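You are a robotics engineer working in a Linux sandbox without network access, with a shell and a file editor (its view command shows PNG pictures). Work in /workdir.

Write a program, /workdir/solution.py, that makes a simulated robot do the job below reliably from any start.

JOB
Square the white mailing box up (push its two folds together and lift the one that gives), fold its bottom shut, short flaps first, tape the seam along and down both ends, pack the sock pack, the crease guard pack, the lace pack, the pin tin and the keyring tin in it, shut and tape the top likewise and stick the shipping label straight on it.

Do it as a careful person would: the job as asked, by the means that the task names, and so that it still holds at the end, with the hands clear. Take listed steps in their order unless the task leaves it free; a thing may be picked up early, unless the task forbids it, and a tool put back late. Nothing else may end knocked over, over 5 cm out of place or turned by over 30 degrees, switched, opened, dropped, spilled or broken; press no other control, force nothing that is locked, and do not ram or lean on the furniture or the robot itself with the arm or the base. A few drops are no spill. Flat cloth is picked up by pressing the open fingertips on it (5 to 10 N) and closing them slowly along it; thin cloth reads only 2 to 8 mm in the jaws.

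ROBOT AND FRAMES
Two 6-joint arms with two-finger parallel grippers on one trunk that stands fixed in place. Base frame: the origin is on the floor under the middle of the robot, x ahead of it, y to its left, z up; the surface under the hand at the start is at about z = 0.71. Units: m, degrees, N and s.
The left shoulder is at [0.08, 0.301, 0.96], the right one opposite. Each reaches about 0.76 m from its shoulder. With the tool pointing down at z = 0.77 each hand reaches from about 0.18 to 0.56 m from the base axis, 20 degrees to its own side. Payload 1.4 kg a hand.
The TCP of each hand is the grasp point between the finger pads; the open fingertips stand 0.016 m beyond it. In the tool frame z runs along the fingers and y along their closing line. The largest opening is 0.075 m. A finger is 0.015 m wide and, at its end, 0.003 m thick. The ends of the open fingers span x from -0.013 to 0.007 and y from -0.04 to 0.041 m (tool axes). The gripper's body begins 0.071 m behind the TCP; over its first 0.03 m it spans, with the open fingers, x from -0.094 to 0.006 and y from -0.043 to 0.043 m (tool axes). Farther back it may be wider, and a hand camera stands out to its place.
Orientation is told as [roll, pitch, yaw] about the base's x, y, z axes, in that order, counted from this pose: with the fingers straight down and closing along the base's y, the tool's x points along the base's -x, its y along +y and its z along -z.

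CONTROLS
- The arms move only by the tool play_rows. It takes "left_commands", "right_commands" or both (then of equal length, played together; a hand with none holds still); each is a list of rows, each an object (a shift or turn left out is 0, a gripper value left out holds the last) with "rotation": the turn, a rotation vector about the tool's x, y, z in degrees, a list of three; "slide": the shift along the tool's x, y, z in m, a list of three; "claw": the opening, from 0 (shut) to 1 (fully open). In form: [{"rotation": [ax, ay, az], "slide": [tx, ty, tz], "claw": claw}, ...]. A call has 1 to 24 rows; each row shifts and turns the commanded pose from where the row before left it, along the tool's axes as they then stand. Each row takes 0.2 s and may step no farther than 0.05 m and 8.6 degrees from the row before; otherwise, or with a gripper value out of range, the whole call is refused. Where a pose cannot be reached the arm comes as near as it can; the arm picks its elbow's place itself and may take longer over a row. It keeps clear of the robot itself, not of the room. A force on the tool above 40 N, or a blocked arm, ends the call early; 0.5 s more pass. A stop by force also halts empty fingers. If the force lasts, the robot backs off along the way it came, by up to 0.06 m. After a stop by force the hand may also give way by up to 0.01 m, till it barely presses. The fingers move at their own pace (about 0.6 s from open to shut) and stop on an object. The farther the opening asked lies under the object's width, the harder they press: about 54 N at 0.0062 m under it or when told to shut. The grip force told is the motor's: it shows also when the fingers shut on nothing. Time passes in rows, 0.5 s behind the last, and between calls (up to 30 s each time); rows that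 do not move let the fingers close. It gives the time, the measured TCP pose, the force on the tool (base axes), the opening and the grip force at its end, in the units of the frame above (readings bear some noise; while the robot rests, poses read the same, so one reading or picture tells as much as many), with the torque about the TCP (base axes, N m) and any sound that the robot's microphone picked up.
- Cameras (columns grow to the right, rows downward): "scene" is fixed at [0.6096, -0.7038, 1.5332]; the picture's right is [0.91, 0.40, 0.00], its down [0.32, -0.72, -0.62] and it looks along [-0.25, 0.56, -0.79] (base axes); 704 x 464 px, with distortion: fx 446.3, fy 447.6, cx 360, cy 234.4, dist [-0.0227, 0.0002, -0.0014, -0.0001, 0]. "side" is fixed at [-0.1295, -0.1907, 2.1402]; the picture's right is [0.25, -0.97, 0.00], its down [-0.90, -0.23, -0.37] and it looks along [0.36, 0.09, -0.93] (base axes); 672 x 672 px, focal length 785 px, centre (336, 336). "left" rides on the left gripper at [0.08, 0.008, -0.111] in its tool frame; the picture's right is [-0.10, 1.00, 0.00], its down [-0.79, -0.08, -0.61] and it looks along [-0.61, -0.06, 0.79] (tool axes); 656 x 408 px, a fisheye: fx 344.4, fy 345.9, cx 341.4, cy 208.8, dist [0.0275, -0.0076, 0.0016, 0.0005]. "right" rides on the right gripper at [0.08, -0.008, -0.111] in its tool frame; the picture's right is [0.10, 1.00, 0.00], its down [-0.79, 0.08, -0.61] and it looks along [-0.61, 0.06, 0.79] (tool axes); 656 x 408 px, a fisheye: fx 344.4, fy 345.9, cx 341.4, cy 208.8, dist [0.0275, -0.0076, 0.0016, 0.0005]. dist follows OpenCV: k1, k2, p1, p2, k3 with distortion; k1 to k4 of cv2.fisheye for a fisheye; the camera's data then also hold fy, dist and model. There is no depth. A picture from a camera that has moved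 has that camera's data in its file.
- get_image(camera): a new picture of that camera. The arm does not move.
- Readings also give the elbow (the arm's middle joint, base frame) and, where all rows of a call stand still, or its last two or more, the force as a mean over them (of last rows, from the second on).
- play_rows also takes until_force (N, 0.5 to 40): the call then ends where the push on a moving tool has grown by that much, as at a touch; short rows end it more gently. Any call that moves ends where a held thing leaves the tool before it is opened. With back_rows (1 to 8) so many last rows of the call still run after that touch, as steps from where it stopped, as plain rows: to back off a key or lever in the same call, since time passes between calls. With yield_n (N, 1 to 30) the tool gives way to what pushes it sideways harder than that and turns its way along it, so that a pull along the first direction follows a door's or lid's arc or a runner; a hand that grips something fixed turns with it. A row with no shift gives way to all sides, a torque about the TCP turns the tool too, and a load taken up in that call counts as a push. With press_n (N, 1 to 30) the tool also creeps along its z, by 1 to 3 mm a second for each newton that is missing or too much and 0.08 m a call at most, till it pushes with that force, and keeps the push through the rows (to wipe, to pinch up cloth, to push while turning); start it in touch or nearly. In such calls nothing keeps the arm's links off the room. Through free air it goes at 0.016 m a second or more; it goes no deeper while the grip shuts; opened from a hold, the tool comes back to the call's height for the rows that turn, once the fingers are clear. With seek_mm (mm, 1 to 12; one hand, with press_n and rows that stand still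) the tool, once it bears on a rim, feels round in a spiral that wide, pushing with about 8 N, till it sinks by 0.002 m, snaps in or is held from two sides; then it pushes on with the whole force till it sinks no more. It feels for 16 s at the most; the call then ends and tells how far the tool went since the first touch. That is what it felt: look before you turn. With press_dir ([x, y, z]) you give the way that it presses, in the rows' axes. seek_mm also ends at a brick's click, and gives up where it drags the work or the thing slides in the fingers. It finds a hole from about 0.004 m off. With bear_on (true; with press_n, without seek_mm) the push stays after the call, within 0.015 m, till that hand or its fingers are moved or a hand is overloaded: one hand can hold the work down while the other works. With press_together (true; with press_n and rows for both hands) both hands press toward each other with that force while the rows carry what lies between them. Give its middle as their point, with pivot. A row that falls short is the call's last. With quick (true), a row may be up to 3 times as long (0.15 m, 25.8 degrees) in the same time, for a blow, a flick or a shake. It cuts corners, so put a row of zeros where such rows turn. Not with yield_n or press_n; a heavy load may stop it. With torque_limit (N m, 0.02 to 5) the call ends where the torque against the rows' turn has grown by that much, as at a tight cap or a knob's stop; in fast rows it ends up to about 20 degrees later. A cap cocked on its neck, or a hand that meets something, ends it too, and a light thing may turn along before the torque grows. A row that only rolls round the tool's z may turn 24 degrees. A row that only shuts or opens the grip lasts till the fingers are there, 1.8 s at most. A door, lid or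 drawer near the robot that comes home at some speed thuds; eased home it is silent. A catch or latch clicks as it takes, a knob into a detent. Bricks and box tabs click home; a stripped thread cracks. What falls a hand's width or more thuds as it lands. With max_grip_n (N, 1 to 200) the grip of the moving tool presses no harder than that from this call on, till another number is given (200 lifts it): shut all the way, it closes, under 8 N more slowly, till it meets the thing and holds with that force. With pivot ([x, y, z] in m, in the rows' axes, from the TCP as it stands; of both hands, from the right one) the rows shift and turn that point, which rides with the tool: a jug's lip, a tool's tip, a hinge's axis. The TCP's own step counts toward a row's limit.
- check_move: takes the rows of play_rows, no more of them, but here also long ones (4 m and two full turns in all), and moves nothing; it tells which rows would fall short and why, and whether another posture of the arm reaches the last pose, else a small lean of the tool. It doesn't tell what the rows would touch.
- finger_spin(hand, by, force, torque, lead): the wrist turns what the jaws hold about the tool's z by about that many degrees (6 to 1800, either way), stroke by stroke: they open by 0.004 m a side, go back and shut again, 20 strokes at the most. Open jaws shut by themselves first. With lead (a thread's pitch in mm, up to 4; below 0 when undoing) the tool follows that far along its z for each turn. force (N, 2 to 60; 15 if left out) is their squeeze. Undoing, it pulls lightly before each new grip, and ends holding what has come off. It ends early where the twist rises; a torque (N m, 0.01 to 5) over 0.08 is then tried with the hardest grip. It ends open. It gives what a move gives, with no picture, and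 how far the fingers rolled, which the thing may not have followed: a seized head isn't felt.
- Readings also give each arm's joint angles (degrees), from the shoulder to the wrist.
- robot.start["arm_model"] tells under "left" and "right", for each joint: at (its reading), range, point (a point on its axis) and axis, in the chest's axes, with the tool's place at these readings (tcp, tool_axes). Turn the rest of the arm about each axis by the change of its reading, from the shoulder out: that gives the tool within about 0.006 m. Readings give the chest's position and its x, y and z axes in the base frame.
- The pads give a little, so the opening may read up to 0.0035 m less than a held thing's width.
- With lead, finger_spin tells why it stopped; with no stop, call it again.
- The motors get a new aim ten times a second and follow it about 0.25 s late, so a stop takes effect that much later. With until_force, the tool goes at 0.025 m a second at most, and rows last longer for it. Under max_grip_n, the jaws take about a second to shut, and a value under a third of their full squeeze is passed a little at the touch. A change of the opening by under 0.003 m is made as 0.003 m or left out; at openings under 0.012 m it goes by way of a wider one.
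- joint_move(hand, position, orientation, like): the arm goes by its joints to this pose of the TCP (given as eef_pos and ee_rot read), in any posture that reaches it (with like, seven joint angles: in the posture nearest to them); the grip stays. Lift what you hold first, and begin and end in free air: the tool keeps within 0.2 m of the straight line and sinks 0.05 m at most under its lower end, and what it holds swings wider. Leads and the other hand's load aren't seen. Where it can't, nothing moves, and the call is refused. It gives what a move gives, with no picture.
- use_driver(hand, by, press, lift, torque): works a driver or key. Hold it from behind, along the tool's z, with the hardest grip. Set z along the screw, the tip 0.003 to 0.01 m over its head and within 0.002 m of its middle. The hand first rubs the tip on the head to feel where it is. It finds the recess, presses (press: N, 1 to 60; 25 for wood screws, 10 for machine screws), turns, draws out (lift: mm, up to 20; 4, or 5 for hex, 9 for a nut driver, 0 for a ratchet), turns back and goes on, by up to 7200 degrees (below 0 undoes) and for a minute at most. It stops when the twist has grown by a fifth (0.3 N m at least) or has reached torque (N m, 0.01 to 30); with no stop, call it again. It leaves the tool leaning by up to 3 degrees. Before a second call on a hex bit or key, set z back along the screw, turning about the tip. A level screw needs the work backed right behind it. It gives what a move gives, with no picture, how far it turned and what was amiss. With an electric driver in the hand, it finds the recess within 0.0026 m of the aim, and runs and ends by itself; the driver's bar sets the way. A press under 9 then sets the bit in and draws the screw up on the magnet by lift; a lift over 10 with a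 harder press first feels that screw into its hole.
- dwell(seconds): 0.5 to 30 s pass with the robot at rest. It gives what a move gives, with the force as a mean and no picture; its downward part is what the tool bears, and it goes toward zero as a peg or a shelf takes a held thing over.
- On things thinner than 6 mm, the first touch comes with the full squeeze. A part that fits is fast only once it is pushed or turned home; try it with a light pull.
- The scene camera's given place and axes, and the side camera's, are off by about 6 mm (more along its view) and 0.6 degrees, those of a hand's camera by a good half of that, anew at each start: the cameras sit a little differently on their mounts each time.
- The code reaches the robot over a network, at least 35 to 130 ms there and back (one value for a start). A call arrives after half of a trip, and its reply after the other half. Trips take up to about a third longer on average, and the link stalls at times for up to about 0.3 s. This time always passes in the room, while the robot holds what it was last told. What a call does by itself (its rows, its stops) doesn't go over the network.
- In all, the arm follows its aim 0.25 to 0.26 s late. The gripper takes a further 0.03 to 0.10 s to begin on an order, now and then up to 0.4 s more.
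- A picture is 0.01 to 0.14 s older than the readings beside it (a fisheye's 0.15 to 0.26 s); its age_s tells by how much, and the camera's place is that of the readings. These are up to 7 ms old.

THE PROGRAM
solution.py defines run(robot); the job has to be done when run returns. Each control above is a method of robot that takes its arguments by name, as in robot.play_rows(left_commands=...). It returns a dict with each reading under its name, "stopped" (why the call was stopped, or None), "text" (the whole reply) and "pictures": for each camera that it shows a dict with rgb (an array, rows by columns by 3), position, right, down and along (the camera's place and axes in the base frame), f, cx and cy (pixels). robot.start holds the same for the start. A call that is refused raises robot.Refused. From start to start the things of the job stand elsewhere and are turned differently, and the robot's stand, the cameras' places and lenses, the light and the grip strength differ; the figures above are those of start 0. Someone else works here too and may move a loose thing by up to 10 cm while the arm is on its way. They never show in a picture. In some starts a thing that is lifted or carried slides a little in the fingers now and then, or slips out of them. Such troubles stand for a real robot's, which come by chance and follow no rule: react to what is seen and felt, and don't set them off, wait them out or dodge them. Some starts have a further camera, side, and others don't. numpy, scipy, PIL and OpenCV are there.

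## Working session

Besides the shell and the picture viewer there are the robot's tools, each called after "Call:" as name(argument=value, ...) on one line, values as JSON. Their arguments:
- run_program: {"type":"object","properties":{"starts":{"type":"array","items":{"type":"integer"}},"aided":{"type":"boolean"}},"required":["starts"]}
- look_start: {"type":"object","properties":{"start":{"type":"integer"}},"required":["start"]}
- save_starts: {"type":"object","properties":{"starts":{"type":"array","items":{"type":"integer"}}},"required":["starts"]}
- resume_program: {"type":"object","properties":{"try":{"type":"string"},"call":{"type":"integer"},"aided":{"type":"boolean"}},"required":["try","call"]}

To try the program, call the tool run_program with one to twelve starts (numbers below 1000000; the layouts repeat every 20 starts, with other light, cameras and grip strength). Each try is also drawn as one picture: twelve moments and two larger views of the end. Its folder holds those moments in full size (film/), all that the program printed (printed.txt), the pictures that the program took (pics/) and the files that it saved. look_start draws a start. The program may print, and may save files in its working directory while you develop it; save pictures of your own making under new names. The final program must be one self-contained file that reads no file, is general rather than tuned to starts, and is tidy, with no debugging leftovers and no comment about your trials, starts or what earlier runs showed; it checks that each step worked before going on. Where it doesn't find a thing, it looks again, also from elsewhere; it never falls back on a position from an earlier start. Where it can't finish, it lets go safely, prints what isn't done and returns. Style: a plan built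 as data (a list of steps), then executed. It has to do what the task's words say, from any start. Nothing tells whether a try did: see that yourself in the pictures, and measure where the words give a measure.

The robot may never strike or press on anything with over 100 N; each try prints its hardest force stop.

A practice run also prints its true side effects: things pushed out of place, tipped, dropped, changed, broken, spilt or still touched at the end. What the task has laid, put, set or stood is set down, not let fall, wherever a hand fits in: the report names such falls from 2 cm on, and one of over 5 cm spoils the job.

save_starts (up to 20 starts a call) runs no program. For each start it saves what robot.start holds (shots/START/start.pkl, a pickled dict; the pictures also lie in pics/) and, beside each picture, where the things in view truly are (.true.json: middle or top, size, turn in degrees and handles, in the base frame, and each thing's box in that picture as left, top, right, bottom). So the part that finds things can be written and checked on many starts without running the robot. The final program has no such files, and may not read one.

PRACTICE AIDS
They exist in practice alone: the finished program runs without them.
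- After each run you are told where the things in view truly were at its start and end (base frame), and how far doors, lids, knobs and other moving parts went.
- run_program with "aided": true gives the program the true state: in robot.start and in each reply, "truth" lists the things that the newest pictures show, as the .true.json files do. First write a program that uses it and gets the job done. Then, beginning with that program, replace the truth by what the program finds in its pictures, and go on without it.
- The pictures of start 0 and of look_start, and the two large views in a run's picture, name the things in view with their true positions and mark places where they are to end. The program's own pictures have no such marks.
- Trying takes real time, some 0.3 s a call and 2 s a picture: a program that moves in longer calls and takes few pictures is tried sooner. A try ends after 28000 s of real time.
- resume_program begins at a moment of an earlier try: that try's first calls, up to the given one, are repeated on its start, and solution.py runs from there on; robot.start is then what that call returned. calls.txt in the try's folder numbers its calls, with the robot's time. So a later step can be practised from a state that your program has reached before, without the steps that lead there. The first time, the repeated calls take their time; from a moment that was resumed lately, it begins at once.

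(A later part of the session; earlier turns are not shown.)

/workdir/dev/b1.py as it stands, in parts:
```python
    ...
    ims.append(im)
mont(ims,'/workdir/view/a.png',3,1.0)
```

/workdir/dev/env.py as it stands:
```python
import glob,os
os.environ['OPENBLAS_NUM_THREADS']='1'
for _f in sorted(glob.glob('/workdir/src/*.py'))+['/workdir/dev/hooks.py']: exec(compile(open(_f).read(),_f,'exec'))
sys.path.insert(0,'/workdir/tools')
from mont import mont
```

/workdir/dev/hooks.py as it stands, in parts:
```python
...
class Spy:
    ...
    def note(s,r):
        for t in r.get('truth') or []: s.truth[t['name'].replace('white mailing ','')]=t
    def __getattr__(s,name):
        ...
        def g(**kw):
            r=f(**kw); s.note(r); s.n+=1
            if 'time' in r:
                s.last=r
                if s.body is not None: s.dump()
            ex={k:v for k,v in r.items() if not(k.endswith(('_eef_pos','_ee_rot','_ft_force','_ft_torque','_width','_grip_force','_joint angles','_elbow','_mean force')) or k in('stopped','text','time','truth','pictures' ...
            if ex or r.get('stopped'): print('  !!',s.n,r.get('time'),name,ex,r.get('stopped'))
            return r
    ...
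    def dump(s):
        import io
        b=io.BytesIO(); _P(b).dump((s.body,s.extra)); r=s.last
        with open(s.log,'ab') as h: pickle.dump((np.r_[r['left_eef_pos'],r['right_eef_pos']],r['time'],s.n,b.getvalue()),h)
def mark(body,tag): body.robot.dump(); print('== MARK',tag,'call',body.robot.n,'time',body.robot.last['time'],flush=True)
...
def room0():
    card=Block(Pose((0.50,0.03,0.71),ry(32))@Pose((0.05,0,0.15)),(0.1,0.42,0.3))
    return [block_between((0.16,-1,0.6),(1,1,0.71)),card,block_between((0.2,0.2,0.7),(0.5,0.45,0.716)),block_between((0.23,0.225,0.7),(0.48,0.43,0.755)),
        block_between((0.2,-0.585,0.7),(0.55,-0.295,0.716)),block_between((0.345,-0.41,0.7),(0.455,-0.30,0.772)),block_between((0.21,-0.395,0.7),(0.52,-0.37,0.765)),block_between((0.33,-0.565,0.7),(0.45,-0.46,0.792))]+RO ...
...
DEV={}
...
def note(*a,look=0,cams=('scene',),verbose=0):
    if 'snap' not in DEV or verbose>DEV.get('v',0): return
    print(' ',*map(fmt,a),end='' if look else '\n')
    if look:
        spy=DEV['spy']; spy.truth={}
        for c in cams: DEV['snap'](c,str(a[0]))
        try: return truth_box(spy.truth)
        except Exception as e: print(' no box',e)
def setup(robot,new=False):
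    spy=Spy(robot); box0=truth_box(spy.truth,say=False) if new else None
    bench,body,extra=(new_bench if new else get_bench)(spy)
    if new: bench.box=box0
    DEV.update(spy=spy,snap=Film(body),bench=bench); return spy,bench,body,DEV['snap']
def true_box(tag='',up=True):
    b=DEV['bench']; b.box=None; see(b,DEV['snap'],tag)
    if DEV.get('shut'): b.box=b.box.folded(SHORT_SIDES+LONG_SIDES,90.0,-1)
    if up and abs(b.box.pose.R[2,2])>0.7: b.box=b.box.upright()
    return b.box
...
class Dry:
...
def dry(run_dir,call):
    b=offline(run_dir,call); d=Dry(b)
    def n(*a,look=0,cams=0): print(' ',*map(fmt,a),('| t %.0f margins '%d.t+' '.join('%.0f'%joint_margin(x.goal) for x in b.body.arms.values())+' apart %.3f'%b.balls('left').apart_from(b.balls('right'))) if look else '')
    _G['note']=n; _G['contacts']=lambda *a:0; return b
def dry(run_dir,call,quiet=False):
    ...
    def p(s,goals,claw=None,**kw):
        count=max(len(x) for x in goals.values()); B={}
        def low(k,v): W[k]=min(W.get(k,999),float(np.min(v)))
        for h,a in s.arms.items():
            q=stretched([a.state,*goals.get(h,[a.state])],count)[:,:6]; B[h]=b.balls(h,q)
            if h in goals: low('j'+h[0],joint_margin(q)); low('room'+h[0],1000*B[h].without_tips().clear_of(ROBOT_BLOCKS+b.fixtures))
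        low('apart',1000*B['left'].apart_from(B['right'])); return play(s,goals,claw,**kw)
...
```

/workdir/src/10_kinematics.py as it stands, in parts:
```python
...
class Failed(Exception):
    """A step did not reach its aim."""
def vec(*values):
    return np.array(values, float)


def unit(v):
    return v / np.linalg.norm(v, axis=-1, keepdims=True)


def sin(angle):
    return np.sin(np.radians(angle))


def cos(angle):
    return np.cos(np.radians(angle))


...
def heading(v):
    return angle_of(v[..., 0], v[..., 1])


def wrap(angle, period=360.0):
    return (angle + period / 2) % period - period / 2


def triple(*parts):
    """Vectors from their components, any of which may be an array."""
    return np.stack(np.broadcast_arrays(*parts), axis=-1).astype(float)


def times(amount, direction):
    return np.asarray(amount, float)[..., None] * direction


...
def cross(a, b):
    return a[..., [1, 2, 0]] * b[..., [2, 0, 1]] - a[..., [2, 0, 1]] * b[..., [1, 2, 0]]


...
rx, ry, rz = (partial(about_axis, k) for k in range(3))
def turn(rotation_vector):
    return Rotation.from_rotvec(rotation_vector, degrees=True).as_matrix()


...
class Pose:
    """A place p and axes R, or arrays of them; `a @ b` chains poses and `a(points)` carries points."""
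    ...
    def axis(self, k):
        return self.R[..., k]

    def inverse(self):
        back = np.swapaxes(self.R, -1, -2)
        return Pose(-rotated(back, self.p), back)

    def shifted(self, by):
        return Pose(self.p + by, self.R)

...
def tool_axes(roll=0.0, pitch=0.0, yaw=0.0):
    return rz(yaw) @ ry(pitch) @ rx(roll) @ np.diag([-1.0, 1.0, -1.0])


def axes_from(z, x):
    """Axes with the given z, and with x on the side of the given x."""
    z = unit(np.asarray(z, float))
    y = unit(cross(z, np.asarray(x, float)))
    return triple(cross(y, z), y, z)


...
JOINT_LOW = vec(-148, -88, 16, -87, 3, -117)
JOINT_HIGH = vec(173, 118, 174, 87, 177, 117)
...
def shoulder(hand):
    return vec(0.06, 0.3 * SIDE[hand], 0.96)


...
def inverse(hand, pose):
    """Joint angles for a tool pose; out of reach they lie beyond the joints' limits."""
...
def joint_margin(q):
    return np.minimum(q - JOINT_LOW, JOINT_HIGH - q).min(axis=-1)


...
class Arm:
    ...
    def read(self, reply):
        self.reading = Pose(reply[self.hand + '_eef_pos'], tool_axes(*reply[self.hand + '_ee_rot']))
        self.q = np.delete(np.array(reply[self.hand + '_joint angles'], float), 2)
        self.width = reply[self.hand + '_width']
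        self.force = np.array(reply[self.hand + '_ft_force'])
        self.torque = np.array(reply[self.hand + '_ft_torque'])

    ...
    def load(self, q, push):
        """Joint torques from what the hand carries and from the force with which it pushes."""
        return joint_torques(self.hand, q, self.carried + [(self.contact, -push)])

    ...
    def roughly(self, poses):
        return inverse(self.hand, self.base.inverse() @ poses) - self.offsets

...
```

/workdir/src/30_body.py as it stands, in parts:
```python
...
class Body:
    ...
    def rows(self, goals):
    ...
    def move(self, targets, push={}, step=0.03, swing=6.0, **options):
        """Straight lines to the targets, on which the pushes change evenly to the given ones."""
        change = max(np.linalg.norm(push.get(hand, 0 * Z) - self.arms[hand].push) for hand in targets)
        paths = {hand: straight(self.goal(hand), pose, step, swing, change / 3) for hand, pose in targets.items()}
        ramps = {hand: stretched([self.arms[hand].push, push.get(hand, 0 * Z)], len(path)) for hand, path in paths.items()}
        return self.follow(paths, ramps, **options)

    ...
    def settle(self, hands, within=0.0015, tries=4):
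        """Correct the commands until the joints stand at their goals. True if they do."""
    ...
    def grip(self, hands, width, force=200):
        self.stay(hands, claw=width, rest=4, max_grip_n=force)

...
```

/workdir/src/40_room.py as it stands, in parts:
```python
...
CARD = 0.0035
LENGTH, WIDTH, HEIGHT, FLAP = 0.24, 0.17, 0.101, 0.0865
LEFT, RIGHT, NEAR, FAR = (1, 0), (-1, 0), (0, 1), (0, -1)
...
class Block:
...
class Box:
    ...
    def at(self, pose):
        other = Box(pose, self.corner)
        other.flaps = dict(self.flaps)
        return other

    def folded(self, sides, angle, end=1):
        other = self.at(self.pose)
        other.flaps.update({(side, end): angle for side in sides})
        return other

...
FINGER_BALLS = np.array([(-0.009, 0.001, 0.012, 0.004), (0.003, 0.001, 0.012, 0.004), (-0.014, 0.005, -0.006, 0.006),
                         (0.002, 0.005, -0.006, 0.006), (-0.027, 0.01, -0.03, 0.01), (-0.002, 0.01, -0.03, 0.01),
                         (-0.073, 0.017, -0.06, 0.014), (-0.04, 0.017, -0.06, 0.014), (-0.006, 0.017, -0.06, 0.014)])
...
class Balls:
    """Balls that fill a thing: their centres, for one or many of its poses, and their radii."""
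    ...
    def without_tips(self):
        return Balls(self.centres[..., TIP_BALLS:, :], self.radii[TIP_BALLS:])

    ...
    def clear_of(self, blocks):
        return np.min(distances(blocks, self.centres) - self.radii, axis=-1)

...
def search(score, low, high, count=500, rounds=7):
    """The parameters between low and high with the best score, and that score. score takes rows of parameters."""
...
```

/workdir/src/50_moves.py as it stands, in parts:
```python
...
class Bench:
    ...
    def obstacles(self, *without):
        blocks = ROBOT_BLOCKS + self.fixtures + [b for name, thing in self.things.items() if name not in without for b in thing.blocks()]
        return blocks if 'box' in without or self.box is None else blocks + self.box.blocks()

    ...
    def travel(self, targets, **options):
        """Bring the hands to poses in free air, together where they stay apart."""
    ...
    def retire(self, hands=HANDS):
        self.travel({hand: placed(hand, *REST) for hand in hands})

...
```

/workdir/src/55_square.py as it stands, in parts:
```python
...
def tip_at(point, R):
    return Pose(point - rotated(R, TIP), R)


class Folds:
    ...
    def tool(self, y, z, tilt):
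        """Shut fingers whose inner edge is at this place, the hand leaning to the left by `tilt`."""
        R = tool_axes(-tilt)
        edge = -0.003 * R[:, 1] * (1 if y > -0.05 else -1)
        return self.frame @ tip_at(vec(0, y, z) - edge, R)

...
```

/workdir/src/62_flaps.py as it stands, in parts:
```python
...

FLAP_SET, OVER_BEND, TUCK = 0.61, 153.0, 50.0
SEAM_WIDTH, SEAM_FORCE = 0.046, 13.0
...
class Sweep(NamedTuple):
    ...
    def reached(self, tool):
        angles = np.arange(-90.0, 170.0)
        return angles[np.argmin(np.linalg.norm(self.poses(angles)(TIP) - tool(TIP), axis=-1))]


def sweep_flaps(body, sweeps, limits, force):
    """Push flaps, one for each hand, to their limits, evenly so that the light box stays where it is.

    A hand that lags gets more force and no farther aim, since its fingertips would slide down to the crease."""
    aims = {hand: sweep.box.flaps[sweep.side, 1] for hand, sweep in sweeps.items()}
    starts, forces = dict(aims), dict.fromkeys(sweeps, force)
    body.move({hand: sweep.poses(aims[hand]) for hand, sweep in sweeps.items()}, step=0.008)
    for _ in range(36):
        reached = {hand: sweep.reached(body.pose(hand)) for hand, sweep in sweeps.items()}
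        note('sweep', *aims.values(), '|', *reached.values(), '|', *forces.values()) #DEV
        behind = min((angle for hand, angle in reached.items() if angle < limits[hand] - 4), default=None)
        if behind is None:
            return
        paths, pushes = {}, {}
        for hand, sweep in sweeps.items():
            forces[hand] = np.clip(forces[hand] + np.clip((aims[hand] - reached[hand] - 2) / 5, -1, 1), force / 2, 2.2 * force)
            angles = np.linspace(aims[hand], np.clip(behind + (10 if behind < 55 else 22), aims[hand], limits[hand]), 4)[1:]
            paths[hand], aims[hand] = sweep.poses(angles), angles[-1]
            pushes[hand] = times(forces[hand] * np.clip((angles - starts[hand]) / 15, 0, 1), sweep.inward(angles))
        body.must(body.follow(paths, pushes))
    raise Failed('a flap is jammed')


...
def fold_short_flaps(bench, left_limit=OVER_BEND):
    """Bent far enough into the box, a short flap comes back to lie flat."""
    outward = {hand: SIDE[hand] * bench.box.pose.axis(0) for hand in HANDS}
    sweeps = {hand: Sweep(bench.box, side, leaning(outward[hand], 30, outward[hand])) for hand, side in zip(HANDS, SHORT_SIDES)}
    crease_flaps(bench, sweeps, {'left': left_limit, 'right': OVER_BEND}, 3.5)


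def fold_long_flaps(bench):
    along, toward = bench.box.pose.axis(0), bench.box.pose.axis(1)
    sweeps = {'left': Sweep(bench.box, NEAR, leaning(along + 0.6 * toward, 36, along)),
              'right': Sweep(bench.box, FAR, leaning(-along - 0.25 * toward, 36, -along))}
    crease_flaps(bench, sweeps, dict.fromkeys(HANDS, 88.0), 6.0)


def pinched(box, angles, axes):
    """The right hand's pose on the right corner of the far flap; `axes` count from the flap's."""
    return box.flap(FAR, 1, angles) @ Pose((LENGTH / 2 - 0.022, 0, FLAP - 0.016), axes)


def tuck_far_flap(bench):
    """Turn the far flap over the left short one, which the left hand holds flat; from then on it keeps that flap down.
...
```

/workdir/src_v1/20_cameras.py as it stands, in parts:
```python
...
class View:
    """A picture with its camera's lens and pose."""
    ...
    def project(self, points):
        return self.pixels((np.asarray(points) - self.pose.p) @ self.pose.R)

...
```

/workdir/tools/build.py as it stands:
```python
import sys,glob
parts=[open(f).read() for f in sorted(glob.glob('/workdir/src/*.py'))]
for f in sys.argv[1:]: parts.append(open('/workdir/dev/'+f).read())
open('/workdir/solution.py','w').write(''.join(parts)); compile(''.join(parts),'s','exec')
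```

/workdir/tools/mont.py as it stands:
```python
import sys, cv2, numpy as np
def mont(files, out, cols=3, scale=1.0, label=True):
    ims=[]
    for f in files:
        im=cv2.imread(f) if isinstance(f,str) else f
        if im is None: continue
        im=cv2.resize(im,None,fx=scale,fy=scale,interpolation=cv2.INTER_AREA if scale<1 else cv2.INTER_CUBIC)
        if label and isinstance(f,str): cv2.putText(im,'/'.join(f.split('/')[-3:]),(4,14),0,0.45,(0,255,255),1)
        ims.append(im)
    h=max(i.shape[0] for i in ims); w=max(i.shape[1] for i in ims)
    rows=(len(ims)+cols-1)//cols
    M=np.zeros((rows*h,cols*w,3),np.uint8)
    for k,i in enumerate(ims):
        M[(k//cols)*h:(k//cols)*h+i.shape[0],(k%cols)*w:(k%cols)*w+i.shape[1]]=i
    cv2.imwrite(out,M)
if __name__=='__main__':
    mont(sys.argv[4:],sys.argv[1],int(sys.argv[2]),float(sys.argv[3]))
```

```bash
cd /workdir; cat > dev/layouts.py <<'EOF'
import json,glob
ITEMS=('sock pack','crease guard pack','lace pack','pin tin','keyring tin')
def layout_truth(k):
    T={}
    for f in sorted(glob.glob(f'/workdir/shots/{k}/pics/*.true.json')):
        d=json.load(open(f)); d=d if isinstance(d,list) else d.get('things',d)
        for t in d: T[t['name'].replace('white mailing ','')]=t
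    return T
EOF
python3 - <<'EOF'
import numpy as np
exec(open('/workdir/dev/layouts.py').read())
for k in range(20):
    T=layout_truth(k); f=lambda n:'%3.0f,%4.0f,%4.0f'%(T[n]['centre'][0]*1000,T[n]['centre'][1]*1000,T[n]['yaw']) if n in T else '      ?      '
    print('%2d'%k,*[f(n) for n in ('box','shipping label','prize board')+ITEMS],sep=' | ')
print([T[n]['size'] for n in ITEMS])
EOF
```

```text
 0 | 335,  35, -90 | 370,-512, -90 | 350, 325, -90 | 445, 370, -90 | 350, 375, -90 | 260, 380, -90 | 405, 250, -90 | 290, 255, -90
 1 | 339,  -1,-105 | 363,-593, -88 | 334, 289, -93 | 431, 329, -93 | 336, 339, -93 | 246, 348, -93 | 385, 211, -93 | 271, 221, -93
 2 | 308,  94, -96 | 370,-462, -90 |       ?       | 445, 420, -90 | 350, 425, -90 | 260, 430, -90 | 405, 300, -90 | 290, 305, -90
 3 | 485, -15, -90 | 520,-562, -90 | 475, 312,  95 | 385, 258,  95 | 480, 262,  95 | 570, 265,  95 | 413, 382,  95 | 528, 387,  95
 4 | 319,  42, -88 | 382,-465, -88 | 350, 375, -90 | 445, 420, -90 | 350, 425, -90 | 260, 430, -90 | 405, 300, -90 | 290, 305, -90
 5 | 338,-109, -89 | 377,-627, -92 | 350, 225, -90 | 445, 270, -90 | 350, 275, -90 | 260, 280, -90 | 405, 150, -90 | 290, 155, -90
 6 | 389, 144, -84 | 483,-506, -90 | 419, 427, -94 | 517, 465, -94 | 422, 477, -94 | 333, 488, -94 | 469, 348, -94 | 355, 361, -94
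 7 | 465,-110, -87 | 510,-620, -90 |       ?       | 507, 147, 179 | 513, 242, 179 | 519, 332, 179 | 387, 189, 179 | 394, 304, 179
 8 | 338,  72, -81 | 370,-507, -86 |       ?       | 424, 424, -89 | 329, 428, -89 | 239, 432, -89 | 386, 304, -89 | 271, 307, -89
 9 | 442,  37,-102 | 470,-479, -94 | 418, 390,  -3 | 379, 488,  -3 | 368, 393,  -3 | 358, 303,  -3 | 496, 440,  -3 | 484, 326,  -3
10 | 381, -56, -95 | 425,-643, -92 |       ?       | 495, 270, -90 | 400, 275, -90 | 310, 280, -90 | 455, 150, -90 | 340, 155, -90
11 | 458,  39, -82 | 537,-521, -83 |       ?       | 595, 370, -90 | 500, 375, -90 | 410, 380, -90 | 555, 250, -90 | 440, 255, -90
12 | 231, 140, -80 | 311,-440, -90 | 300, 425, -90 | 395, 470, -90 | 300, 475, -90 | 210, 480, -90 | 355, 350, -90 | 240, 355, -90
13 | 365, -97, -89 | 382,-624, -85 | 337, 229, -86 | 429, 280, -86 | 333, 279, -86 | 243, 278, -86 | 396, 158, -86 | 281, 155, -86
14 | 294,   8, -96 | 361,-589, -89 | 350, 275, -90 | 445, 320, -90 | 350, 325, -90 | 260, 330, -90 | 405, 200, -90 | 290, 205, -90
15 | 433, -39,-100 | 467,-559, -96 |       ?       | 332, 197,  95 | 427, 201,  95 | 517, 205,  95 | 360, 320,  95 | 475, 326,  95
16 | 335,  85, -90 | 370,-462, -90 | 350, 375, -90 | 445, 420, -90 | 350, 425, -90 | 260, 430, -90 | 405, 300, -90 | 290, 305, -90
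17 | 481,  78, -84 | 524,-465, -95 | 500, 375, -90 | 595, 420, -90 | 500, 425, -90 | 410, 430, -90 | 555, 300, -90 | 440, 305, -90
18 | 385, 135, -90 | 420,-412, -90 | 400, 425, -90 | 495, 470, -90 | 400, 475, -90 | 310, 480, -90 | 455, 350, -90 | 340, 355, -90
19 | 385, 135, -90 | 420,-412, -90 |       ?       | 495, 470, -90 | 400, 475, -90 | 310, 480, -90 | 455, 350, -90 | 340, 355, -90
[[0.115, 0.052, 0.038], [0.1, 0.05, 0.034], [0.085, 0.042, 0.026], [0.05, 0.05, 0.026], [0.054, 0.054, 0.022]]
```

```bash
cd /workdir; cat > src/70_pack.py <<'EOF'


# ---------------------------------------------------------------- packing

class Goods(NamedTuple):
    """A thing to pack: its size, and its place on the floor of the box or on the thing under it."""
    size: tuple
    round: bool
    place: tuple
    under: str = None


# Two rows, as long as the hand fits in only lengthwise, and far enough left for the right flap to bend into the box.
GOODS = {'sock pack': Goods((0.115, 0.052, 0.038), False, (0.017, 0.031)),
         'crease guard pack': Goods((0.1, 0.05, 0.034), False, (0.019, -0.042)),
         'lace pack': Goods((0.085, 0.042, 0.026), False, (0.002, 0), 'sock pack'),
         'pin tin': Goods((0.05, 0.05, 0.026), True, (-0.026, 0), 'crease guard pack'),
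         'keyring tin': Goods((0.054, 0.054, 0.022), True, (0.03, 0), 'crease guard pack')}
FLOOR = CARD - HEIGHT / 2
PACK_FORCE = 14


class Item:
    """One of the goods as it lies: z is up and x along its longer side."""

    def __init__(self, pose, size, round):
        self.pose, self.size, self.round = pose, np.array(size), round

    def blocks(self):
        if self.round:
            return [Block(self.pose @ Pose(R=rz(angle)), self.size * (0.95, 0.52, 1)) for angle in (0, 60, 120)]
        return [Block(self.pose, self.size)]

    def balls(self, grasp):
        """Balls that fill it, in the axes of a tool that holds it."""
        radius = self.size[1:].max() / 2
        along = np.linspace(-1, 1, 3) * (self.size[0] / 2 - radius)
        return np.column_stack([grasp.inverse()(times(along, X)), np.full(3, radius)])


def plan_packing(bench, name, spot):
    """How the left hand takes a thing, in the thing's axes, and its poses from above the box down to a spot in it."""
    item, box, arm = bench.things[name], bench.box, bench.body.arms['left']
    length, width, height = item.size
    outside, walls = bench.obstacles(name), bench.obstacles(name, 'box') + box.blocks()
    rises = vec(0.215 - spot[2] + FLOOR, 0.12, 0.05, 0)

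    def plan(rows):
        spin, pitch, along, flip, skew, lean, shift, aside, reach = rows.T[..., None]
        spin = spin if item.round else 180 * (np.abs(spin) > 90)
        depth = np.minimum(0.024, height - 0.003 - 0.01 * np.abs(sin(pitch)))
        grasp = Pose(R=rz(spin)) @ tip_at(triple(along * (length - width), 0, height / 2 - depth), tool_axes(0, pitch))
        rest = spot + triple(shift, aside, height / 2 * cos(lean) + width / 2 * np.abs(sin(lean)) + rises)
        laid = box.pose @ Pose(rest, rx(-lean) @ rz(skew + 180 * (flip > 0) - spin)) @ grasp
        outward = cross(unit((box.pose.p - shoulder('left')) * (1, 1, 0)), Z)
        tilts = turn(times(reach * vec(1, 0.3, 0, 0), outward).reshape(-1, 3)).reshape(laid.R.shape[:1] + (4, 3, 3))
        return grasp, Pose(laid.p, tilts @ laid.R)

    def score(rows):
        grasp, laid = plan(rows)
        taking = arm.roughly((item.pose @ grasp).shifted(times(vec(0.07, 0), Z)))
        laying = arm.roughly(laid)
        hand, inside = bench.balls('left', taking, 0.075), bench.balls('left', laying, width + 0.014)
        margins = [joint_margin(taking) / 10, hand.without_tips().clear_of(outside) / 0.012,
                   joint_margin(laying) / 10, inside.without_tips().clear_of(walls) / 0.008]
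        cost = np.abs(rows) @ vec(0, 0.006, 0.5, 0, 0.015, 0.012, 12, 12, 0.003)
        return np.minimum(np.concatenate(margins, axis=1).min(axis=1), 1.2) - cost

    high = vec(180, 25, 0.3, 1, 8, 22, 0.008, 0.008, 30)
    best, margin = search(score, -high * (1, 1, 1, 1, 1, 0.3, 1, 1, 0), high, count=300)
    note('packing', name, (best * (1, 1, 1, 1, 1, 1, 1000, 1000, 1)).round(1), margin) #DEV
    if margin < -1:
        raise Failed(f'no way to take the {name} and lay it in the box')
    grasp, laid = plan(best[None])
    return grasp[0, 0], laid[0]


def spot_for(bench, name):
    """Where the middle of a thing's underside is to be, in the axes of the box."""
    goods = GOODS[name]
    if goods.under is None:
        return vec(*goods.place, FLOOR)
    under = bench.things[goods.under]
    return bench.box.pose.inverse()(under.pose.p) + (*goods.place, under.size[2] / 2)


def holds(body, width):
    return abs(body.arms['left'].width - width + 0.002) < 0.006


def pack(bench, name):
    body, item = bench.body, bench.things[name]
    grasp, laid = plan_packing(bench, name, spot_for(bench, name))
    taken, width = item.pose @ grasp, item.size[1]
    bench.travel({'left': taken.shifted(0.06 * Z)}, claw=0.075)
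    body.move({'left': taken.shifted(0.03 * Z)})
    body.settle(['left'])
    body.move({'left': taken}, step=0.01)
    body.grip(['left'], 0, PACK_FORCE)
    note('gripped', body.arms['left'].width, look=1) #DEV
    if not holds(body, width):
        body.grip(['left'], 0.075)
        body.move({'left': taken.shifted(0.06 * Z)})
        raise Failed(f'the {name} is not in the hand')
    del bench.things[name]
    bench.held['left'] = item.balls(grasp)
    body.move({'left': taken.shifted(0.07 * Z)}, step=0.015)
    bench.travel({'left': laid[0]})
    body.settle(['left'], 0.003)
    body.move({'left': laid[1]}, step=0.02)
    body.move({'left': laid[2]}, step=0.015)
    body.settle(['left'])
    body.move({'left': laid[3]}, step=0.008, rest=1)
    note('laid', body.arms['left'].width, body.arms['left'].miss * 1000, body.arms['left'].force, look=1, cams=('scene', 'side')) #DEV
    body.grip(['left'], width + 0.014)
    bench.held['left'] = None
    lying = laid[3] @ grasp.inverse()
    bench.things[name] = Item(Pose((*lying.p[:2], bench.box.pose(spot_for(bench, name))[2] + item.size[2] / 2), rz(heading(lying.axis(0)))), item.size, item.round)
    for pose in laid[2], laid[1], laid[0]:
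        body.move({'left': pose}, step=0.02)
EOF
cat >> dev/hooks.py <<'EOF'

def true_items(bench,T):
    for n,g in GOODS.items():
        if n in T: bench.things[n]=Item(Pose(T[n]['centre'],rz(T[n]['yaw'])),g.size,g.round)
def room2(bench):
    r=room0(); bench.fixtures=r[:3]+r[4:5]+r[7:8]
def items_in_box(bench):
    T=DEV['spy'].truth; inv=bench.box.pose.inverse()
    print('   items',*['%s %s %.0f/%s'%(n[:4],((inv(T[n]['centre'])-FLOOR*Z)*1000).round(),wrap(T[n]['yaw']-heading(bench.box.pose.axis(0)),180),T[n]['tilt']) for n in GOODS if n in T])
EOF
cat > dev/x28.py <<'EOF'
def go(bench,live=True):
    bench.retire()
    for n in GOODS:
        pack(bench,n)
        if live:
            true_box(n); items_in_box(bench); mark(bench.body,n[:4])
    bench.retire()
    if live: true_box('end'); items_in_box(bench); mark(bench.body,'packed')
def run(robot):
    spy,bench,body,snap=setup(robot); DEV['shut']=1; room2(bench); true_box('start'); true_items(bench,spy.truth); go(bench)
EOF
cat > dev/t1.py <<'EOF'
exec(open('/workdir/dev/env.py').read()); exec(open('/workdir/dev/x28.py').read()); exec(open('/workdir/dev/layouts.py').read())
b=dry('/workdir/runs/074_start40',309); room2(b); true_items(b,layout_truth(0)); holds=lambda *a:True
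print(b.box.pose.p,b.box.flaps)
t=time.time(); go(b,False); print(b.body.robot.worst,time.time()-t)
EOF
python3 dev/t1.py
```

```text
[ 0.335 -0.02   0.762] {((1, 0), -1): 90.0, ((1, 0), 1): 1.0, ((-1, 0), -1): 90.0, ((-1, 0), 1): -0.0, ((0, 1), -1): 90.0, ((0, 1), 1): 0.0, ((0, -1), -1): 90.0, ((0, -1), 1): 1.5}
  packing sock pack [-120.   -22.1   -0.2    0.1   -2.2   -5.4    0.1   -8.    20.2] 0.2505 
  gripped 0 | t 9 jl 12 rooml 49 jr 12 roomr 175 apart 531
  laid 0 [0.826 0.333 0.44 ] [-0. -0. -0.] | t 27 jl 30 rooml 3 apart 334
  packing crease guard pack [ 4.4 -0.9  0.2  0.8 -7.2 11.4 -0.1  8.  15.1] -0.107 
  gripped 0 | t 40 jl 24 rooml 3 apart 340
  laid 0 [1.239 0.79  0.531] [-0. -0. -0.] | t 53 jl 24 rooml 5 apart 253
  packing lace pack [ 5.5  0.6  0.2  0.4 -0.1 -3.1 -5.1 -3.2  7.3] 0.9229 
  gripped 0 | t 68 jl 21 rooml 5 apart 253
  laid 0 [1.183 0.672 0.457] [-0. -0. -0.] | t 82 jl 13 rooml 7 apart 238
  packing pin tin [157.   -4.1  -0.    0.2  -0.9   9.8   2.1   8.    7.4] 0.4395 
  gripped 0 | t 98 jl 13 rooml 40 apart 238
  laid 0 [1.099 0.715 0.479] [-0. -0. -0.] | t 114 jl 27 rooml 5 apart 245
  packing keyring tin [ 54.2 -10.8  -0.    0.3  -0.2  11.    0.6   7.9   2.7] 0.4318 
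  gripped 0 | t 129 jl 28 rooml 18 apart 245
  laid 0 [0.741 0.485 0.38 ] [-0. -0. -0.] | t 142 jl 28 rooml -1 apart 325
{'jl': 11.96717050833449, 'rooml': 31.712515925580192, 'apart': 325.301405414235, 'jr': 11.737643476523687, 'roomr': 174.51924720785664} 16.222697734832764
```

```bash
cd /workdir; cat > /tmp/a.py <<'EOF'
exec(open('/workdir/dev/env.py').read())
r=pickle.load(open('/workdir/shots/0/start.pkl','rb')); ims=[]
def draw(v,tool,w):
    im=cv2.cvtColor(v.rgb,cv2.COLOR_RGB2BGR); im=(255*(im/255.)**0.5).astype(np.uint8); s=2
    im=cv2.resize(im,None,fx=s,fy=s,interpolation=cv2.INTER_CUBIC)
    f=np.repeat(FINGER_BALLS+(0,w/2,0,0),2,axis=0); f[::2,1]*=-1
    for b in f:
        c=tool(b[:3]); p=v.project(c); d=np.linalg.norm(c-v.pose.p); q=v.project(c+b[3]*unit(cross(c-v.pose.p,v.pose.axis(1))))
        cv2.circle(im,tuple((p*s).astype(int).tolist()),int(np.linalg.norm(q-p)*s),(0,255,0),1)
    return im
v=View('left',r['pictures']['left']); tool=Pose(r['left_eef_pos'],tool_axes(*r['left_ee_rot']))
im=draw(v,tool,0.075); cv2.imwrite('/workdir/view/a.png',im[250:,100:1260][::1,::1])
EOF
python3 /tmp/a.py
```

```text
(no output)
```

View /workdir/view/a.png

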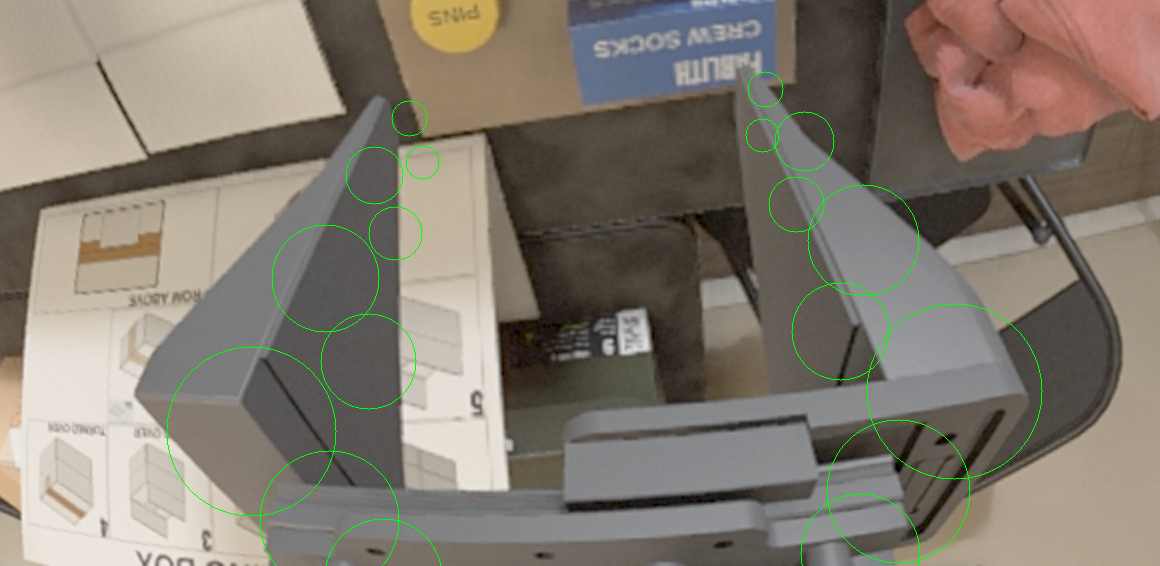

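```bash
cd /workdir; sed -i 's/(0.017, 0.031))/(0.017, 0.029))/; s/(0.019, -0.042))/(0.019, -0.039))/; s/width + 0.014/width + 0.01/g; s/clear_of(walls) \/ 0.008\]/clear_of(walls) \/ 0.006]/; s/-high \* (1, 1, 1, 1, 1, 0.3, 1, 1, 0)/-high * (1, 1, 1, 1, 1, 1, 1, 1, 0)/; s/vec(180, 25, 0.3, 1, 8, 22, 0.008, 0.008, 30)/vec(180, 25, 0.3, 1, 5, 22, 0.006, 0.004, 30)/; s/vec(0, 0.006, 0.5, 0, 0.015, 0.012, 12, 12, 0.003)/vec(0, 0.012, 0.5, 0, 0.03, 0.02, 25, 50, 0.003)/' src/70_pack.py; python3 dev/t1.py | grep -E "packing|jl'"; python3 tools/build.py hooks.py x28.py
```

```text
  packing sock pack [-88.9 -16.   -0.3   0.5  -0.8  -6.    2.2  -4.    7.4] 0.2453 
  packing crease guard pack [107.4  -0.6   0.1   0.5  -2.6  14.1  -3.6   0.5   0.6] -0.1121 
  packing lace pack [107.8   2.7   0.2   0.6   0.2  -3.5  -1.1  -0.2  11.2] 0.9197 
  packing pin tin [172.3  -5.2   0.    0.6  -0.   15.9   0.1   0.3  10.5] 0.1748 
  packing keyring tin [166.8 -10.3  -0.    1.    0.1  15.3   0.3   2.8   1.2] 0.1059 
{'jl': 11.96717050833449, 'rooml': 33.66196865132029, 'apart': 318.2464472497458, 'jr': 11.737643476523687, 'roomr': 174.51924720785664} 16.491020917892456
```

Call:
resume_program(try="074_start40", call=309, aided=true)

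```text
start 40: the program crashed; ended at 776 s after 118 calls; force stops 0; side effects: none; picture: runs/075_start40/film.png
truly, at the start (base frame, m): white mailing box middle [0.335, 0.035, 0.712], turned -90.0 degrees; sock pack middle [0.445, 0.37, 0.735], turned -90.0 degrees; white mailing box inside top [0.29, 0.035, 0.798], turned -90.0 degrees; crease guard pack middle [0.35, 0.375, 0.733], turned -90.0 degrees; lace pack middle [0.26, 0.38, 0.729], turned -90.0 degrees; pin tin middle [0.405, 0.25, 0.729], turned -90.0 degrees; keyring tin middle [0.29, 0.255, 0.727], turned -90.0 degrees; shipping label middle [0.37, -0.512, 0.791], turned -90.0 degrees; white mailing box front bottom flap middle [0.241, 0.035, 0.712], turned to 0.0 degrees (shut 90.0, open 0.0); white mailing box left bottom flap middle [0.245, 0.07, 0.719], turned to 0.0 degrees (shut 90.0, open 0.0); white mailing box left wall middle [0.335, 0.07, 0.719], turned to 2.0 degrees (shut 90.0, open 0.0); white mailing box back bottom flap middle [0.241, -0.135, 0.722], turned to 0.0 degrees (shut 90.0, open 0.0); white mailing box back wall middle [0.335, -0.135, 0.722], turned to 178.0 degrees (shut 90.0, open 0.0); white mailing box right bottom flap middle [0.245, -0.17, 0.715], turned to -0.0 degrees (shut 90.0, open 0.0); white mailing box right wall middle [0.335, -0.17, 0.715], turned to 2.0 degrees (shut 90.0, open 0.0); white mailing box front top flap middle [0.429, 0.035, 0.712], turned to 0.0 degrees (shut 90.0, open 0.0)
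truly, at the end (base frame, m): white mailing box middle [0.403, -0.025, 0.762], turned -95.0 degrees; sock pack middle [0.287, -0.001, 0.736], turned -93.0 degrees; lace pack middle [0.288, 0.0, 0.768], turned -91.0 degrees; pin tin middle [0.356, -0.032, 0.762], turned -158.0 degrees; keyring tin middle [0.242, 0.331, 0.727], turned -91.0 degrees; shipping label middle [0.37, -0.512, 0.791], turned -90.0 degrees; prize board middle [0.35, 0.325, 0.713], turned -90.0 degrees; white mailing box left wall middle [0.326, 0.103, 0.762], turned to 89.8 degrees (shut 90.0, open 0.0); white mailing box left top flap middle [0.326, 0.102, 0.852], turned to 1.0 degrees (shut 90.0, open 0.0); white mailing box left bottom flap middle [0.323, 0.06, 0.716], turned to 90.0 degrees (shut 90.0, open 0.0); white mailing box back wall middle [0.23, -0.011, 0.762], turned to 90.2 degrees (shut 90.0, open 0.0); label feeder middle [0.396, -0.512, 0.753], turned -90.0 degrees; white mailing box back top flap middle [0.229, -0.011, 0.856], turned to -0.7 degrees (shut 90.0, open 0.0); white mailing box back bottom flap middle [0.273, -0.015, 0.712], turned to 90.2 degrees (shut 90.0, open 0.0); red tape gun middle [0.373, -0.366, 0.745], turned 0.0 degrees; tan work board middle [0.365, -0.44, 0.713], turned -90.0 degrees
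truly, parts that move: white mailing box front bottom flap turns from 90 (shut) to 0 (open) degrees: 0 at the start, 0 to 90.3 on the way, 90.2 at the end; white mailing box left bottom flap turns from 90 (shut) to 0 (open) degrees: 0 at the start, 0 to 91 on the way, 90 at the end; white mailing box left wall turns from 90 (shut) to 0 (open) degrees: 2 at the start, 2 to 89.8 on the way, 89.8 at the end; white mailing box back bottom flap turns from 90 (shut) to 0 (open) degrees: 0 at the start, 0 to 90.3 on the way, 90.2 at the end; white mailing box back wall turns from 90 (shut) to 0 (open) degrees: 178 at the start, 90.2 to 178 on the way, 90.2 at the end; white mailing box right bottom flap turns from 90 (shut) to 0 (open) degrees: -0 at the start, -0 to 90.9 on the way, 90 at the end; white mailing box right wall turns from 90 (shut) to 0 (open) degrees: 2 at the start, 2 to 89.8 on the way, 89.8 at the end; white mailing box front top flap turns from 90 (shut) to 0 (open) degrees: 0 at the start, 0 to 1.6 on the way, 1.4 at the end
 90.2 fit mm 0.8/11 B:90,90,0,90 T:1,-0,1,-1
   items sock [15. 31. 21.] 2/0 lace [392.  89.  14.] 5/0 pin  [275. -66.  14.] 5/0 keyr [270.  49.  12.] 5/0
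== MARK crea call 380 time 668.8
  packing lace pack [ 0.5  2.3  0.1  0.5  1.8 -4.3  0.1 -0.4  7.7] 0.9274
  gripped 0.0412   box [ 0.316 -0.018  0.762] u [0.08 1.   0.  ] w [-0. -0.  1.] yaw 85.3 corner 90.2 fit mm 0.8/6 B:90,0,0,0 T:1,-0,0,0
  laid 0.0412 [ 0.792 -0.743  2.141] [0.1 0.1 2.6]   box [ 0.316 -0.018  0.762] u [ 0.08  1.   -0.  ] w [-0.  0.  1.] yaw 85.3 corner 90.2 fit mm 0.8/11 B:90,90,0,90 T:1,-0,1,-1
  lace pack   box [ 0.316 -0.018  0.762] u [ 0.08  1.   -0.  ] w [-0.  0.  1.] yaw 85.3 corner 90.2 fit mm 0.8/11 B:90,90,0,90 T:1,-0,1,-1
   items sock [15. 31. 21.] 2/0 lace [15. 29. 53.] 4/0 pin  [275. -66.  14.] 5/0 keyr [270.  49.  12.] 5/0
== MARK lace call 405 time 710.9
  packing pin tin [68.5 -4.6  0.   0.5  0.1 14.6 -1.   3.2 11.1] 0.1934
  gripped 0.0488   box [ 0.316 -0.018  0.762] u [0.08 1.   0.  ] w [ 0. -0.  1.] yaw 85.4 corner 90.2 fit mm 0.7/6 B:90,0,0,90 T:1,0,1,0
  laid 0.0488 [ 3.27  -2.092  2.355] [ 0.7 -0.1  1.4]   box [ 0.316 -0.018  0.762] u [ 0.08  1.   -0.  ] w [-0.  0.  1.] yaw 85.3 corner 90.2 fit mm 0.8/11 B:90,90,0,90 T:1,-0,1,-1
  pin tin   box [ 0.316 -0.018  0.762] u [ 0.08  1.   -0.  ] w [-0.  0.  1.] yaw 85.3 corner 90.2 fit mm 0.8/11 B:90,90,0,90 T:1,-0,1,-1
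   items sock [15. 31. 21.] 2/0 lace [16. 30. 53.] 4/0 pin  [-10. -41.  47.] -63/3 keyr [270.  49.  12.] 5/0
== MARK pin  call 434 time 756.0
  packing keyring tin [ 9.8 -9.9  0.   0.4  0.5 16.   0.2  2.1  0.8] 0.1205
  gripped 0   box [ 0.316 -0.018  0.762] u [ 0.08  1.   -0.  ] w [-0.  0.  1.] yaw 85.3 corner 90.2 fit mm 0.8/7 B:90,0,0,90 T:1,0,0,-1
Traceback (most recent call last):
  File "solution.py", line 1818, in run
    spy,bench,body,snap=setup(robot); DEV['shut']=1; room2(bench); true_box('start'); true_items(bench,spy.truth); go(bench)
                                                                                                                   ~~^^^^^^^
  File "solution.py", line 1812, in go
    pack(bench,n)
    ~~~~^^^^^^^^^
  File "solution.py", line 1565, in pack
    raise Failed(f'the {name} is not in the hand')
<run_path>.Failed: the keyring tin is not in the hand
```

```bash
cd /workdir; tools/m; python3 - <<'EOF'
p='/workdir/src/62_flaps.py'; s=open(p).read()
s=s.replace("""        behind = min((angle for hand, angle in reached.items() if angle < limits[hand] - 4), default=None)
""","""        behind = min((angle - starts[hand] for hand, angle in reached.items() if angle < limits[hand] - 4), default=None)
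""")
s=s.replace("np.clip(behind + (10 if behind < 55 else 22), aims[hand], limits[hand])","np.clip(starts[hand] + behind + (10 if behind < 55 else 22), aims[hand], limits[hand])")
s=s.replace("0.61, 153.0, 50.0","0.61, 153.0, 62.0")
open(p,'w').write(s)
EOF
cat > dev/x29.py <<'EOF'
def go(bench,live=True):
    tb=(lambda t:(true_box(t),mark(bench.body,t))) if live else (lambda t:note(t,look=1))
    fold_short_flaps(bench,105.0); bench.retire(['right']); tb('short')
    tuck_far_flap(bench); tb('tucked')
    fold_long_flaps(bench); tb('long')
    bench.retire(); tb('end')
def run(robot):
    spy,bench,body,snap=setup(robot); DEV['shut']=1; true_box('start')
    for k in range(2):
        try: pack(bench,'keyring tin'); break
        except Failed as e: print(e); bench.retire(); true_box('again'); true_items(bench,spy.truth)
    bench.retire(); true_box('packed'); items_in_box(bench); mark(body,'packed'); go(bench)
EOF
cat > dev/t1.py <<'EOF'
exec(open('/workdir/dev/env.py').read()); exec(open('/workdir/dev/x29.py').read()); exec(open('/workdir/dev/layouts.py').read())
b=dry('/workdir/runs/075_start40',int(sys.argv[1])); b.retire()
t=time.time(); go(b,False); print(b.body.robot.worst,time.time()-t)
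EOF
python3 dev/t1.py $(tools/m | grep -o 'pin=[0-9]*' | cut -d= -f2 | grep . || echo 419) 2>&1 | grep -v sweep
```

```text
075_start40 sock=335 crea=363 lace=388
Traceback (most recent call last):
  File "/workdir/dev/t1.py", line 2, in <module>
    b=dry('/workdir/runs/075_start40',int(sys.argv[1])); b.retire()
  File "/workdir/dev/hooks.py", line 186, in dry
    b=offline(run_dir,call); d=Dry(b); W=d.worst={}
                               ~~~^^^
  File "/workdir/dev/hooks.py", line 169, in __init__
    def __init__(s,bench): s.b=bench; s.t=0; s.w={h:bench.body.arms[h].width for h in HANDS}; s.n=0; s.log=[]; bench.body.robot=s; bench.body.sounds=[]
                                                    ^^^^^^^^^^
AttributeError: 'NoneType' object has no attribute 'body'
```

```bash
cd /workdir; sed -i 's/MARK (\\S+) call/MARK (\\S+) +call/' tools/m; tools/m; python3 dev/t1.py $(tools/m | grep -o 'pin=[0-9]*' | cut -d= -f2) 2>&1 | grep -v sweep
```

```text
075_start40 sock=335 crea=363 lace=388 pin=417
  creased | t 21 jl 12 rooml 77 jr 12 roomr 75 apart 32
  short | t 38 jl 50 rooml 112 jr 12 roomr 77 apart 43
  posture right [0. 0. 0.] -1.581 
Traceback (most recent call last):
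  File "/workdir/dev/t1.py", line 3, in <module>
    t=time.time(); go(b,False); print(b.body.robot.worst,time.time()-t)
                   ~~^^^^^^^^^
  File "<string>", line 4, in go
  File "/workdir/src/62_flaps.py", line 101, in tuck_far_flap
    axes = bench.posture('right', partial(pinched, box, angles), boxes, axes_from(vec(-sin(45), 0, -cos(45)), -Z), (35, 0, 0), 0.01)
  File "/workdir/src/50_moves.py", line 100, in posture
    raise Failed(f'the {hand} hand finds no posture for its work')
Failed: the right hand finds no posture for its work
```

```bash
cd /workdir; cat > dev/t6.py <<'EOF'
exec(open('/workdir/dev/env.py').read())
b=dry('/workdir/runs/075_start40',417); b.retire(); arm=b.body.arms['right']
for x,y,h in ((.316,-.018,85),(.31,-.05,90),(.40,-.05,90)):
  box=b.box.at(Pose((x,y,.762),rz(h))).folded([RIGHT],90.).folded([LEFT],98.); angles=np.linspace(0,62,4)
  for flip in (0,180):
    for lean in (10,30,45,60,75):
        ax=axes_from(vec(-sin(lean),0,-cos(lean)),X)@rz(flip)
        q=arm.roughly(pinched(box,angles,ax)); B=b.balls('right',q,0.01).without_tips()
        own=[Balls(B.centres[k],B.radii).clear_of(box.folded([FAR],a).blocks()) for k,a in enumerate(angles)]
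        j=np.argmin(np.minimum(q-JOINT_LOW,JOINT_HIGH-q),axis=1)+1
        print(x,y,flip,lean,'j',joint_margin(q).round(),j,'room',(B.clear_of(b.obstacles('box'))*1000).round(),'own',(np.array(own)*1000).round())
EOF
python3 dev/t6.py
```

```text
0.316 -0.018 0 10 j [32. 54. 33. 18.] [4 3 3 3] room [133. 111.  81.  27.] own [  9.   9.   9. -25.]
0.316 -0.018 0 30 j [46. 41. 19.  4.] [4 3 3 3] room [147. 134.  91.  24.] own [  7.   7.   7. -26.]
0.316 -0.018 0 45 j [44. 34. 12. -9.] [5 3 3 4] room [116. 111.  88.  18.] own [  5.   5.   5. -13.]
0.316 -0.018 0 60 j [ 28.  29.   9. -23.] [5 3 3 4] room [82. 80. 71.  6.] own [ 4.  4.  4. -5.]
0.316 -0.018 0 75 j [ 13.  17.  11. -27.] [5 5 3 4] room [ 57.  56.  53. -12.] own [5. 5. 5. 5.]
0.316 -0.018 180 10 j [6. 2. 0. 2.] [6 6 6 3] room [146. 134.  94.  22.] own [  9.   9.   9. -18.]
0.316 -0.018 180 30 j [12. 10. 11. -8.] [6 6 6 4] room [137. 130.  90.  11.] own [  6.   6.   6. -11.]
0.316 -0.018 180 45 j [ 15.  14.  13. -12.] [6 6 3 4] room [112. 104.  76.  -0.] own [  4.   4.   4. -12.]
0.316 -0.018 180 60 j [15. 15. 17. -9.] [6 6 6 4] room [88. 82. 65.  4.] own [4. 4. 4. 4.]
0.316 -0.018 180 75 j [ 7.  9. 14. -7.] [6 6 6 4] room [75. 72. 62. 35.] own [5. 5. 5. 5.]
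0.31 -0.05 0 10 j [31. 50. 26.  9.] [4 3 3 3] room [140. 124.  94.  27.] own [  9.   9.   9. -25.]
0.31 -0.05 0 30 j [40. 40. 15. -2.] [4 3 3 3] room [146. 138.  91.  26.] own [  7.   7.   7. -26.]
0.31 -0.05 0 45 j [ 40.  36.  12. -11.] [6 3 3 4] room [110. 104.  88.  19.] own [  5.   5.   5. -13.]
0.31 -0.05 0 60 j [ 26.  28.  13. -13.] [5 5 3 4] room [75. 71. 61. 14.] own [ 4.  4.  4. -5.]
0.31 -0.05 0 75 j [10. 10. 11. -1.] [5 5 5 4] room [44. 42. 39. 10.] own [5. 5. 5. 5.]
0.31 -0.05 180 10 j [16. 13. 12. -3.] [6 6 6 3] room [158. 144.  99.  25.] own [  9.   9.   9. -18.]
0.31 -0.05 180 30 j [23. 22. 14. -5.] [6 6 3 4] room [125. 113.  96.  17.] own [  6.   6.   6. -11.]
0.31 -0.05 180 45 j [28. 28. 18.  0.] [6 6 3 4] room [103.  89.  70.  11.] own [  4.   4.   4. -12.]
0.31 -0.05 180 60 j [25. 24. 23. 10.] [5 5 5 4] room [76. 64. 50. 29.] own [4. 4. 4. 4.]
0.31 -0.05 180 75 j [11.  9.  8.  7.] [5 5 5 5] room [57. 50. 43. 37.] own [5. 5. 5. 5.]
0.4 -0.05 0 10 j [19. 49. 42. 23.] [4 6 3 3] room [ 96. 126. 120.  64.] own [  9.   9.   9. -25.]
0.4 -0.05 0 30 j [28. 42. 34. 16.] [4 6 3 3] room [ 94. 124. 115.  53.] own [  7.   7.   7. -26.]
0.4 -0.05 0 45 j [34. 38. 32. 14.] [4 6 3 4] room [ 92. 104.  87.  51.] own [  5.   5.   5. -13.]
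0.4 -0.05 0 60 j [25. 27. 29. 14.] [5 5 5 4] room [80. 72. 61. 45.] own [ 4.  4.  4. -5.]
0.4 -0.05 0 75 j [10. 10. 11. 11.] [5 5 5 5] room [51. 47. 41. 35.] own [5. 5. 5. 5.]
0.4 -0.05 180 10 j [18. 17. 17. 16.] [6 6 6 3] room [ 93. 122. 119.  57.] own [  9.   9.   9. -18.]
0.4 -0.05 180 30 j [24. 24. 24. 18.] [6 6 6 4] room [ 87. 113.  90.  59.] own [  6.   6.   6. -11.]
0.4 -0.05 180 45 j [28. 28. 28. 21.] [6 6 6 4] room [82. 89. 68. 44.] own [  4.   4.   4. -12.]
0.4 -0.05 180 60 j [25. 25. 24. 23.] [5 5 5 5] room [73. 64. 50. 36.] own [4. 4. 4. 4.]
0.4 -0.05 180 75 j [11. 10.  8.  8.] [5 5 5 5] room [57. 50. 43. 37.] own [5. 5. 5. 5.]
```

```bash
cd /workdir; sed -i 's/0.61, 153.0, 62.0/0.61, 153.0, 50.0/; s/axes_from(vec(-sin(45), 0, -cos(45)), -Z), (35, 0, 0)/axes_from(vec(-sin(35), 0, -cos(35)), X), (25, 0, 0)/' src/62_flaps.py; python3 dev/t1.py 417 2>&1 | grep -v sweep
```

```text
  creased | t 21 jl 12 rooml 77 jr 12 roomr 75 apart 32
  short | t 38 jl 50 rooml 112 jr 12 roomr 77 apart 43
  posture right [24.  0.  0.] 0.7586 
  tucked | t 68 jl 38 rooml 25 jr 13 roomr 68 apart -6
  creased | t 89 jl 38 rooml 6 apart 12 jr 39 roomr 95
  long | t 102 jl 42 rooml 41 jr 42 roomr 121 apart 13
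  end | t 106 jl 12 rooml 58 jr 12 roomr 137 apart 89
{} 7.304031848907471
```

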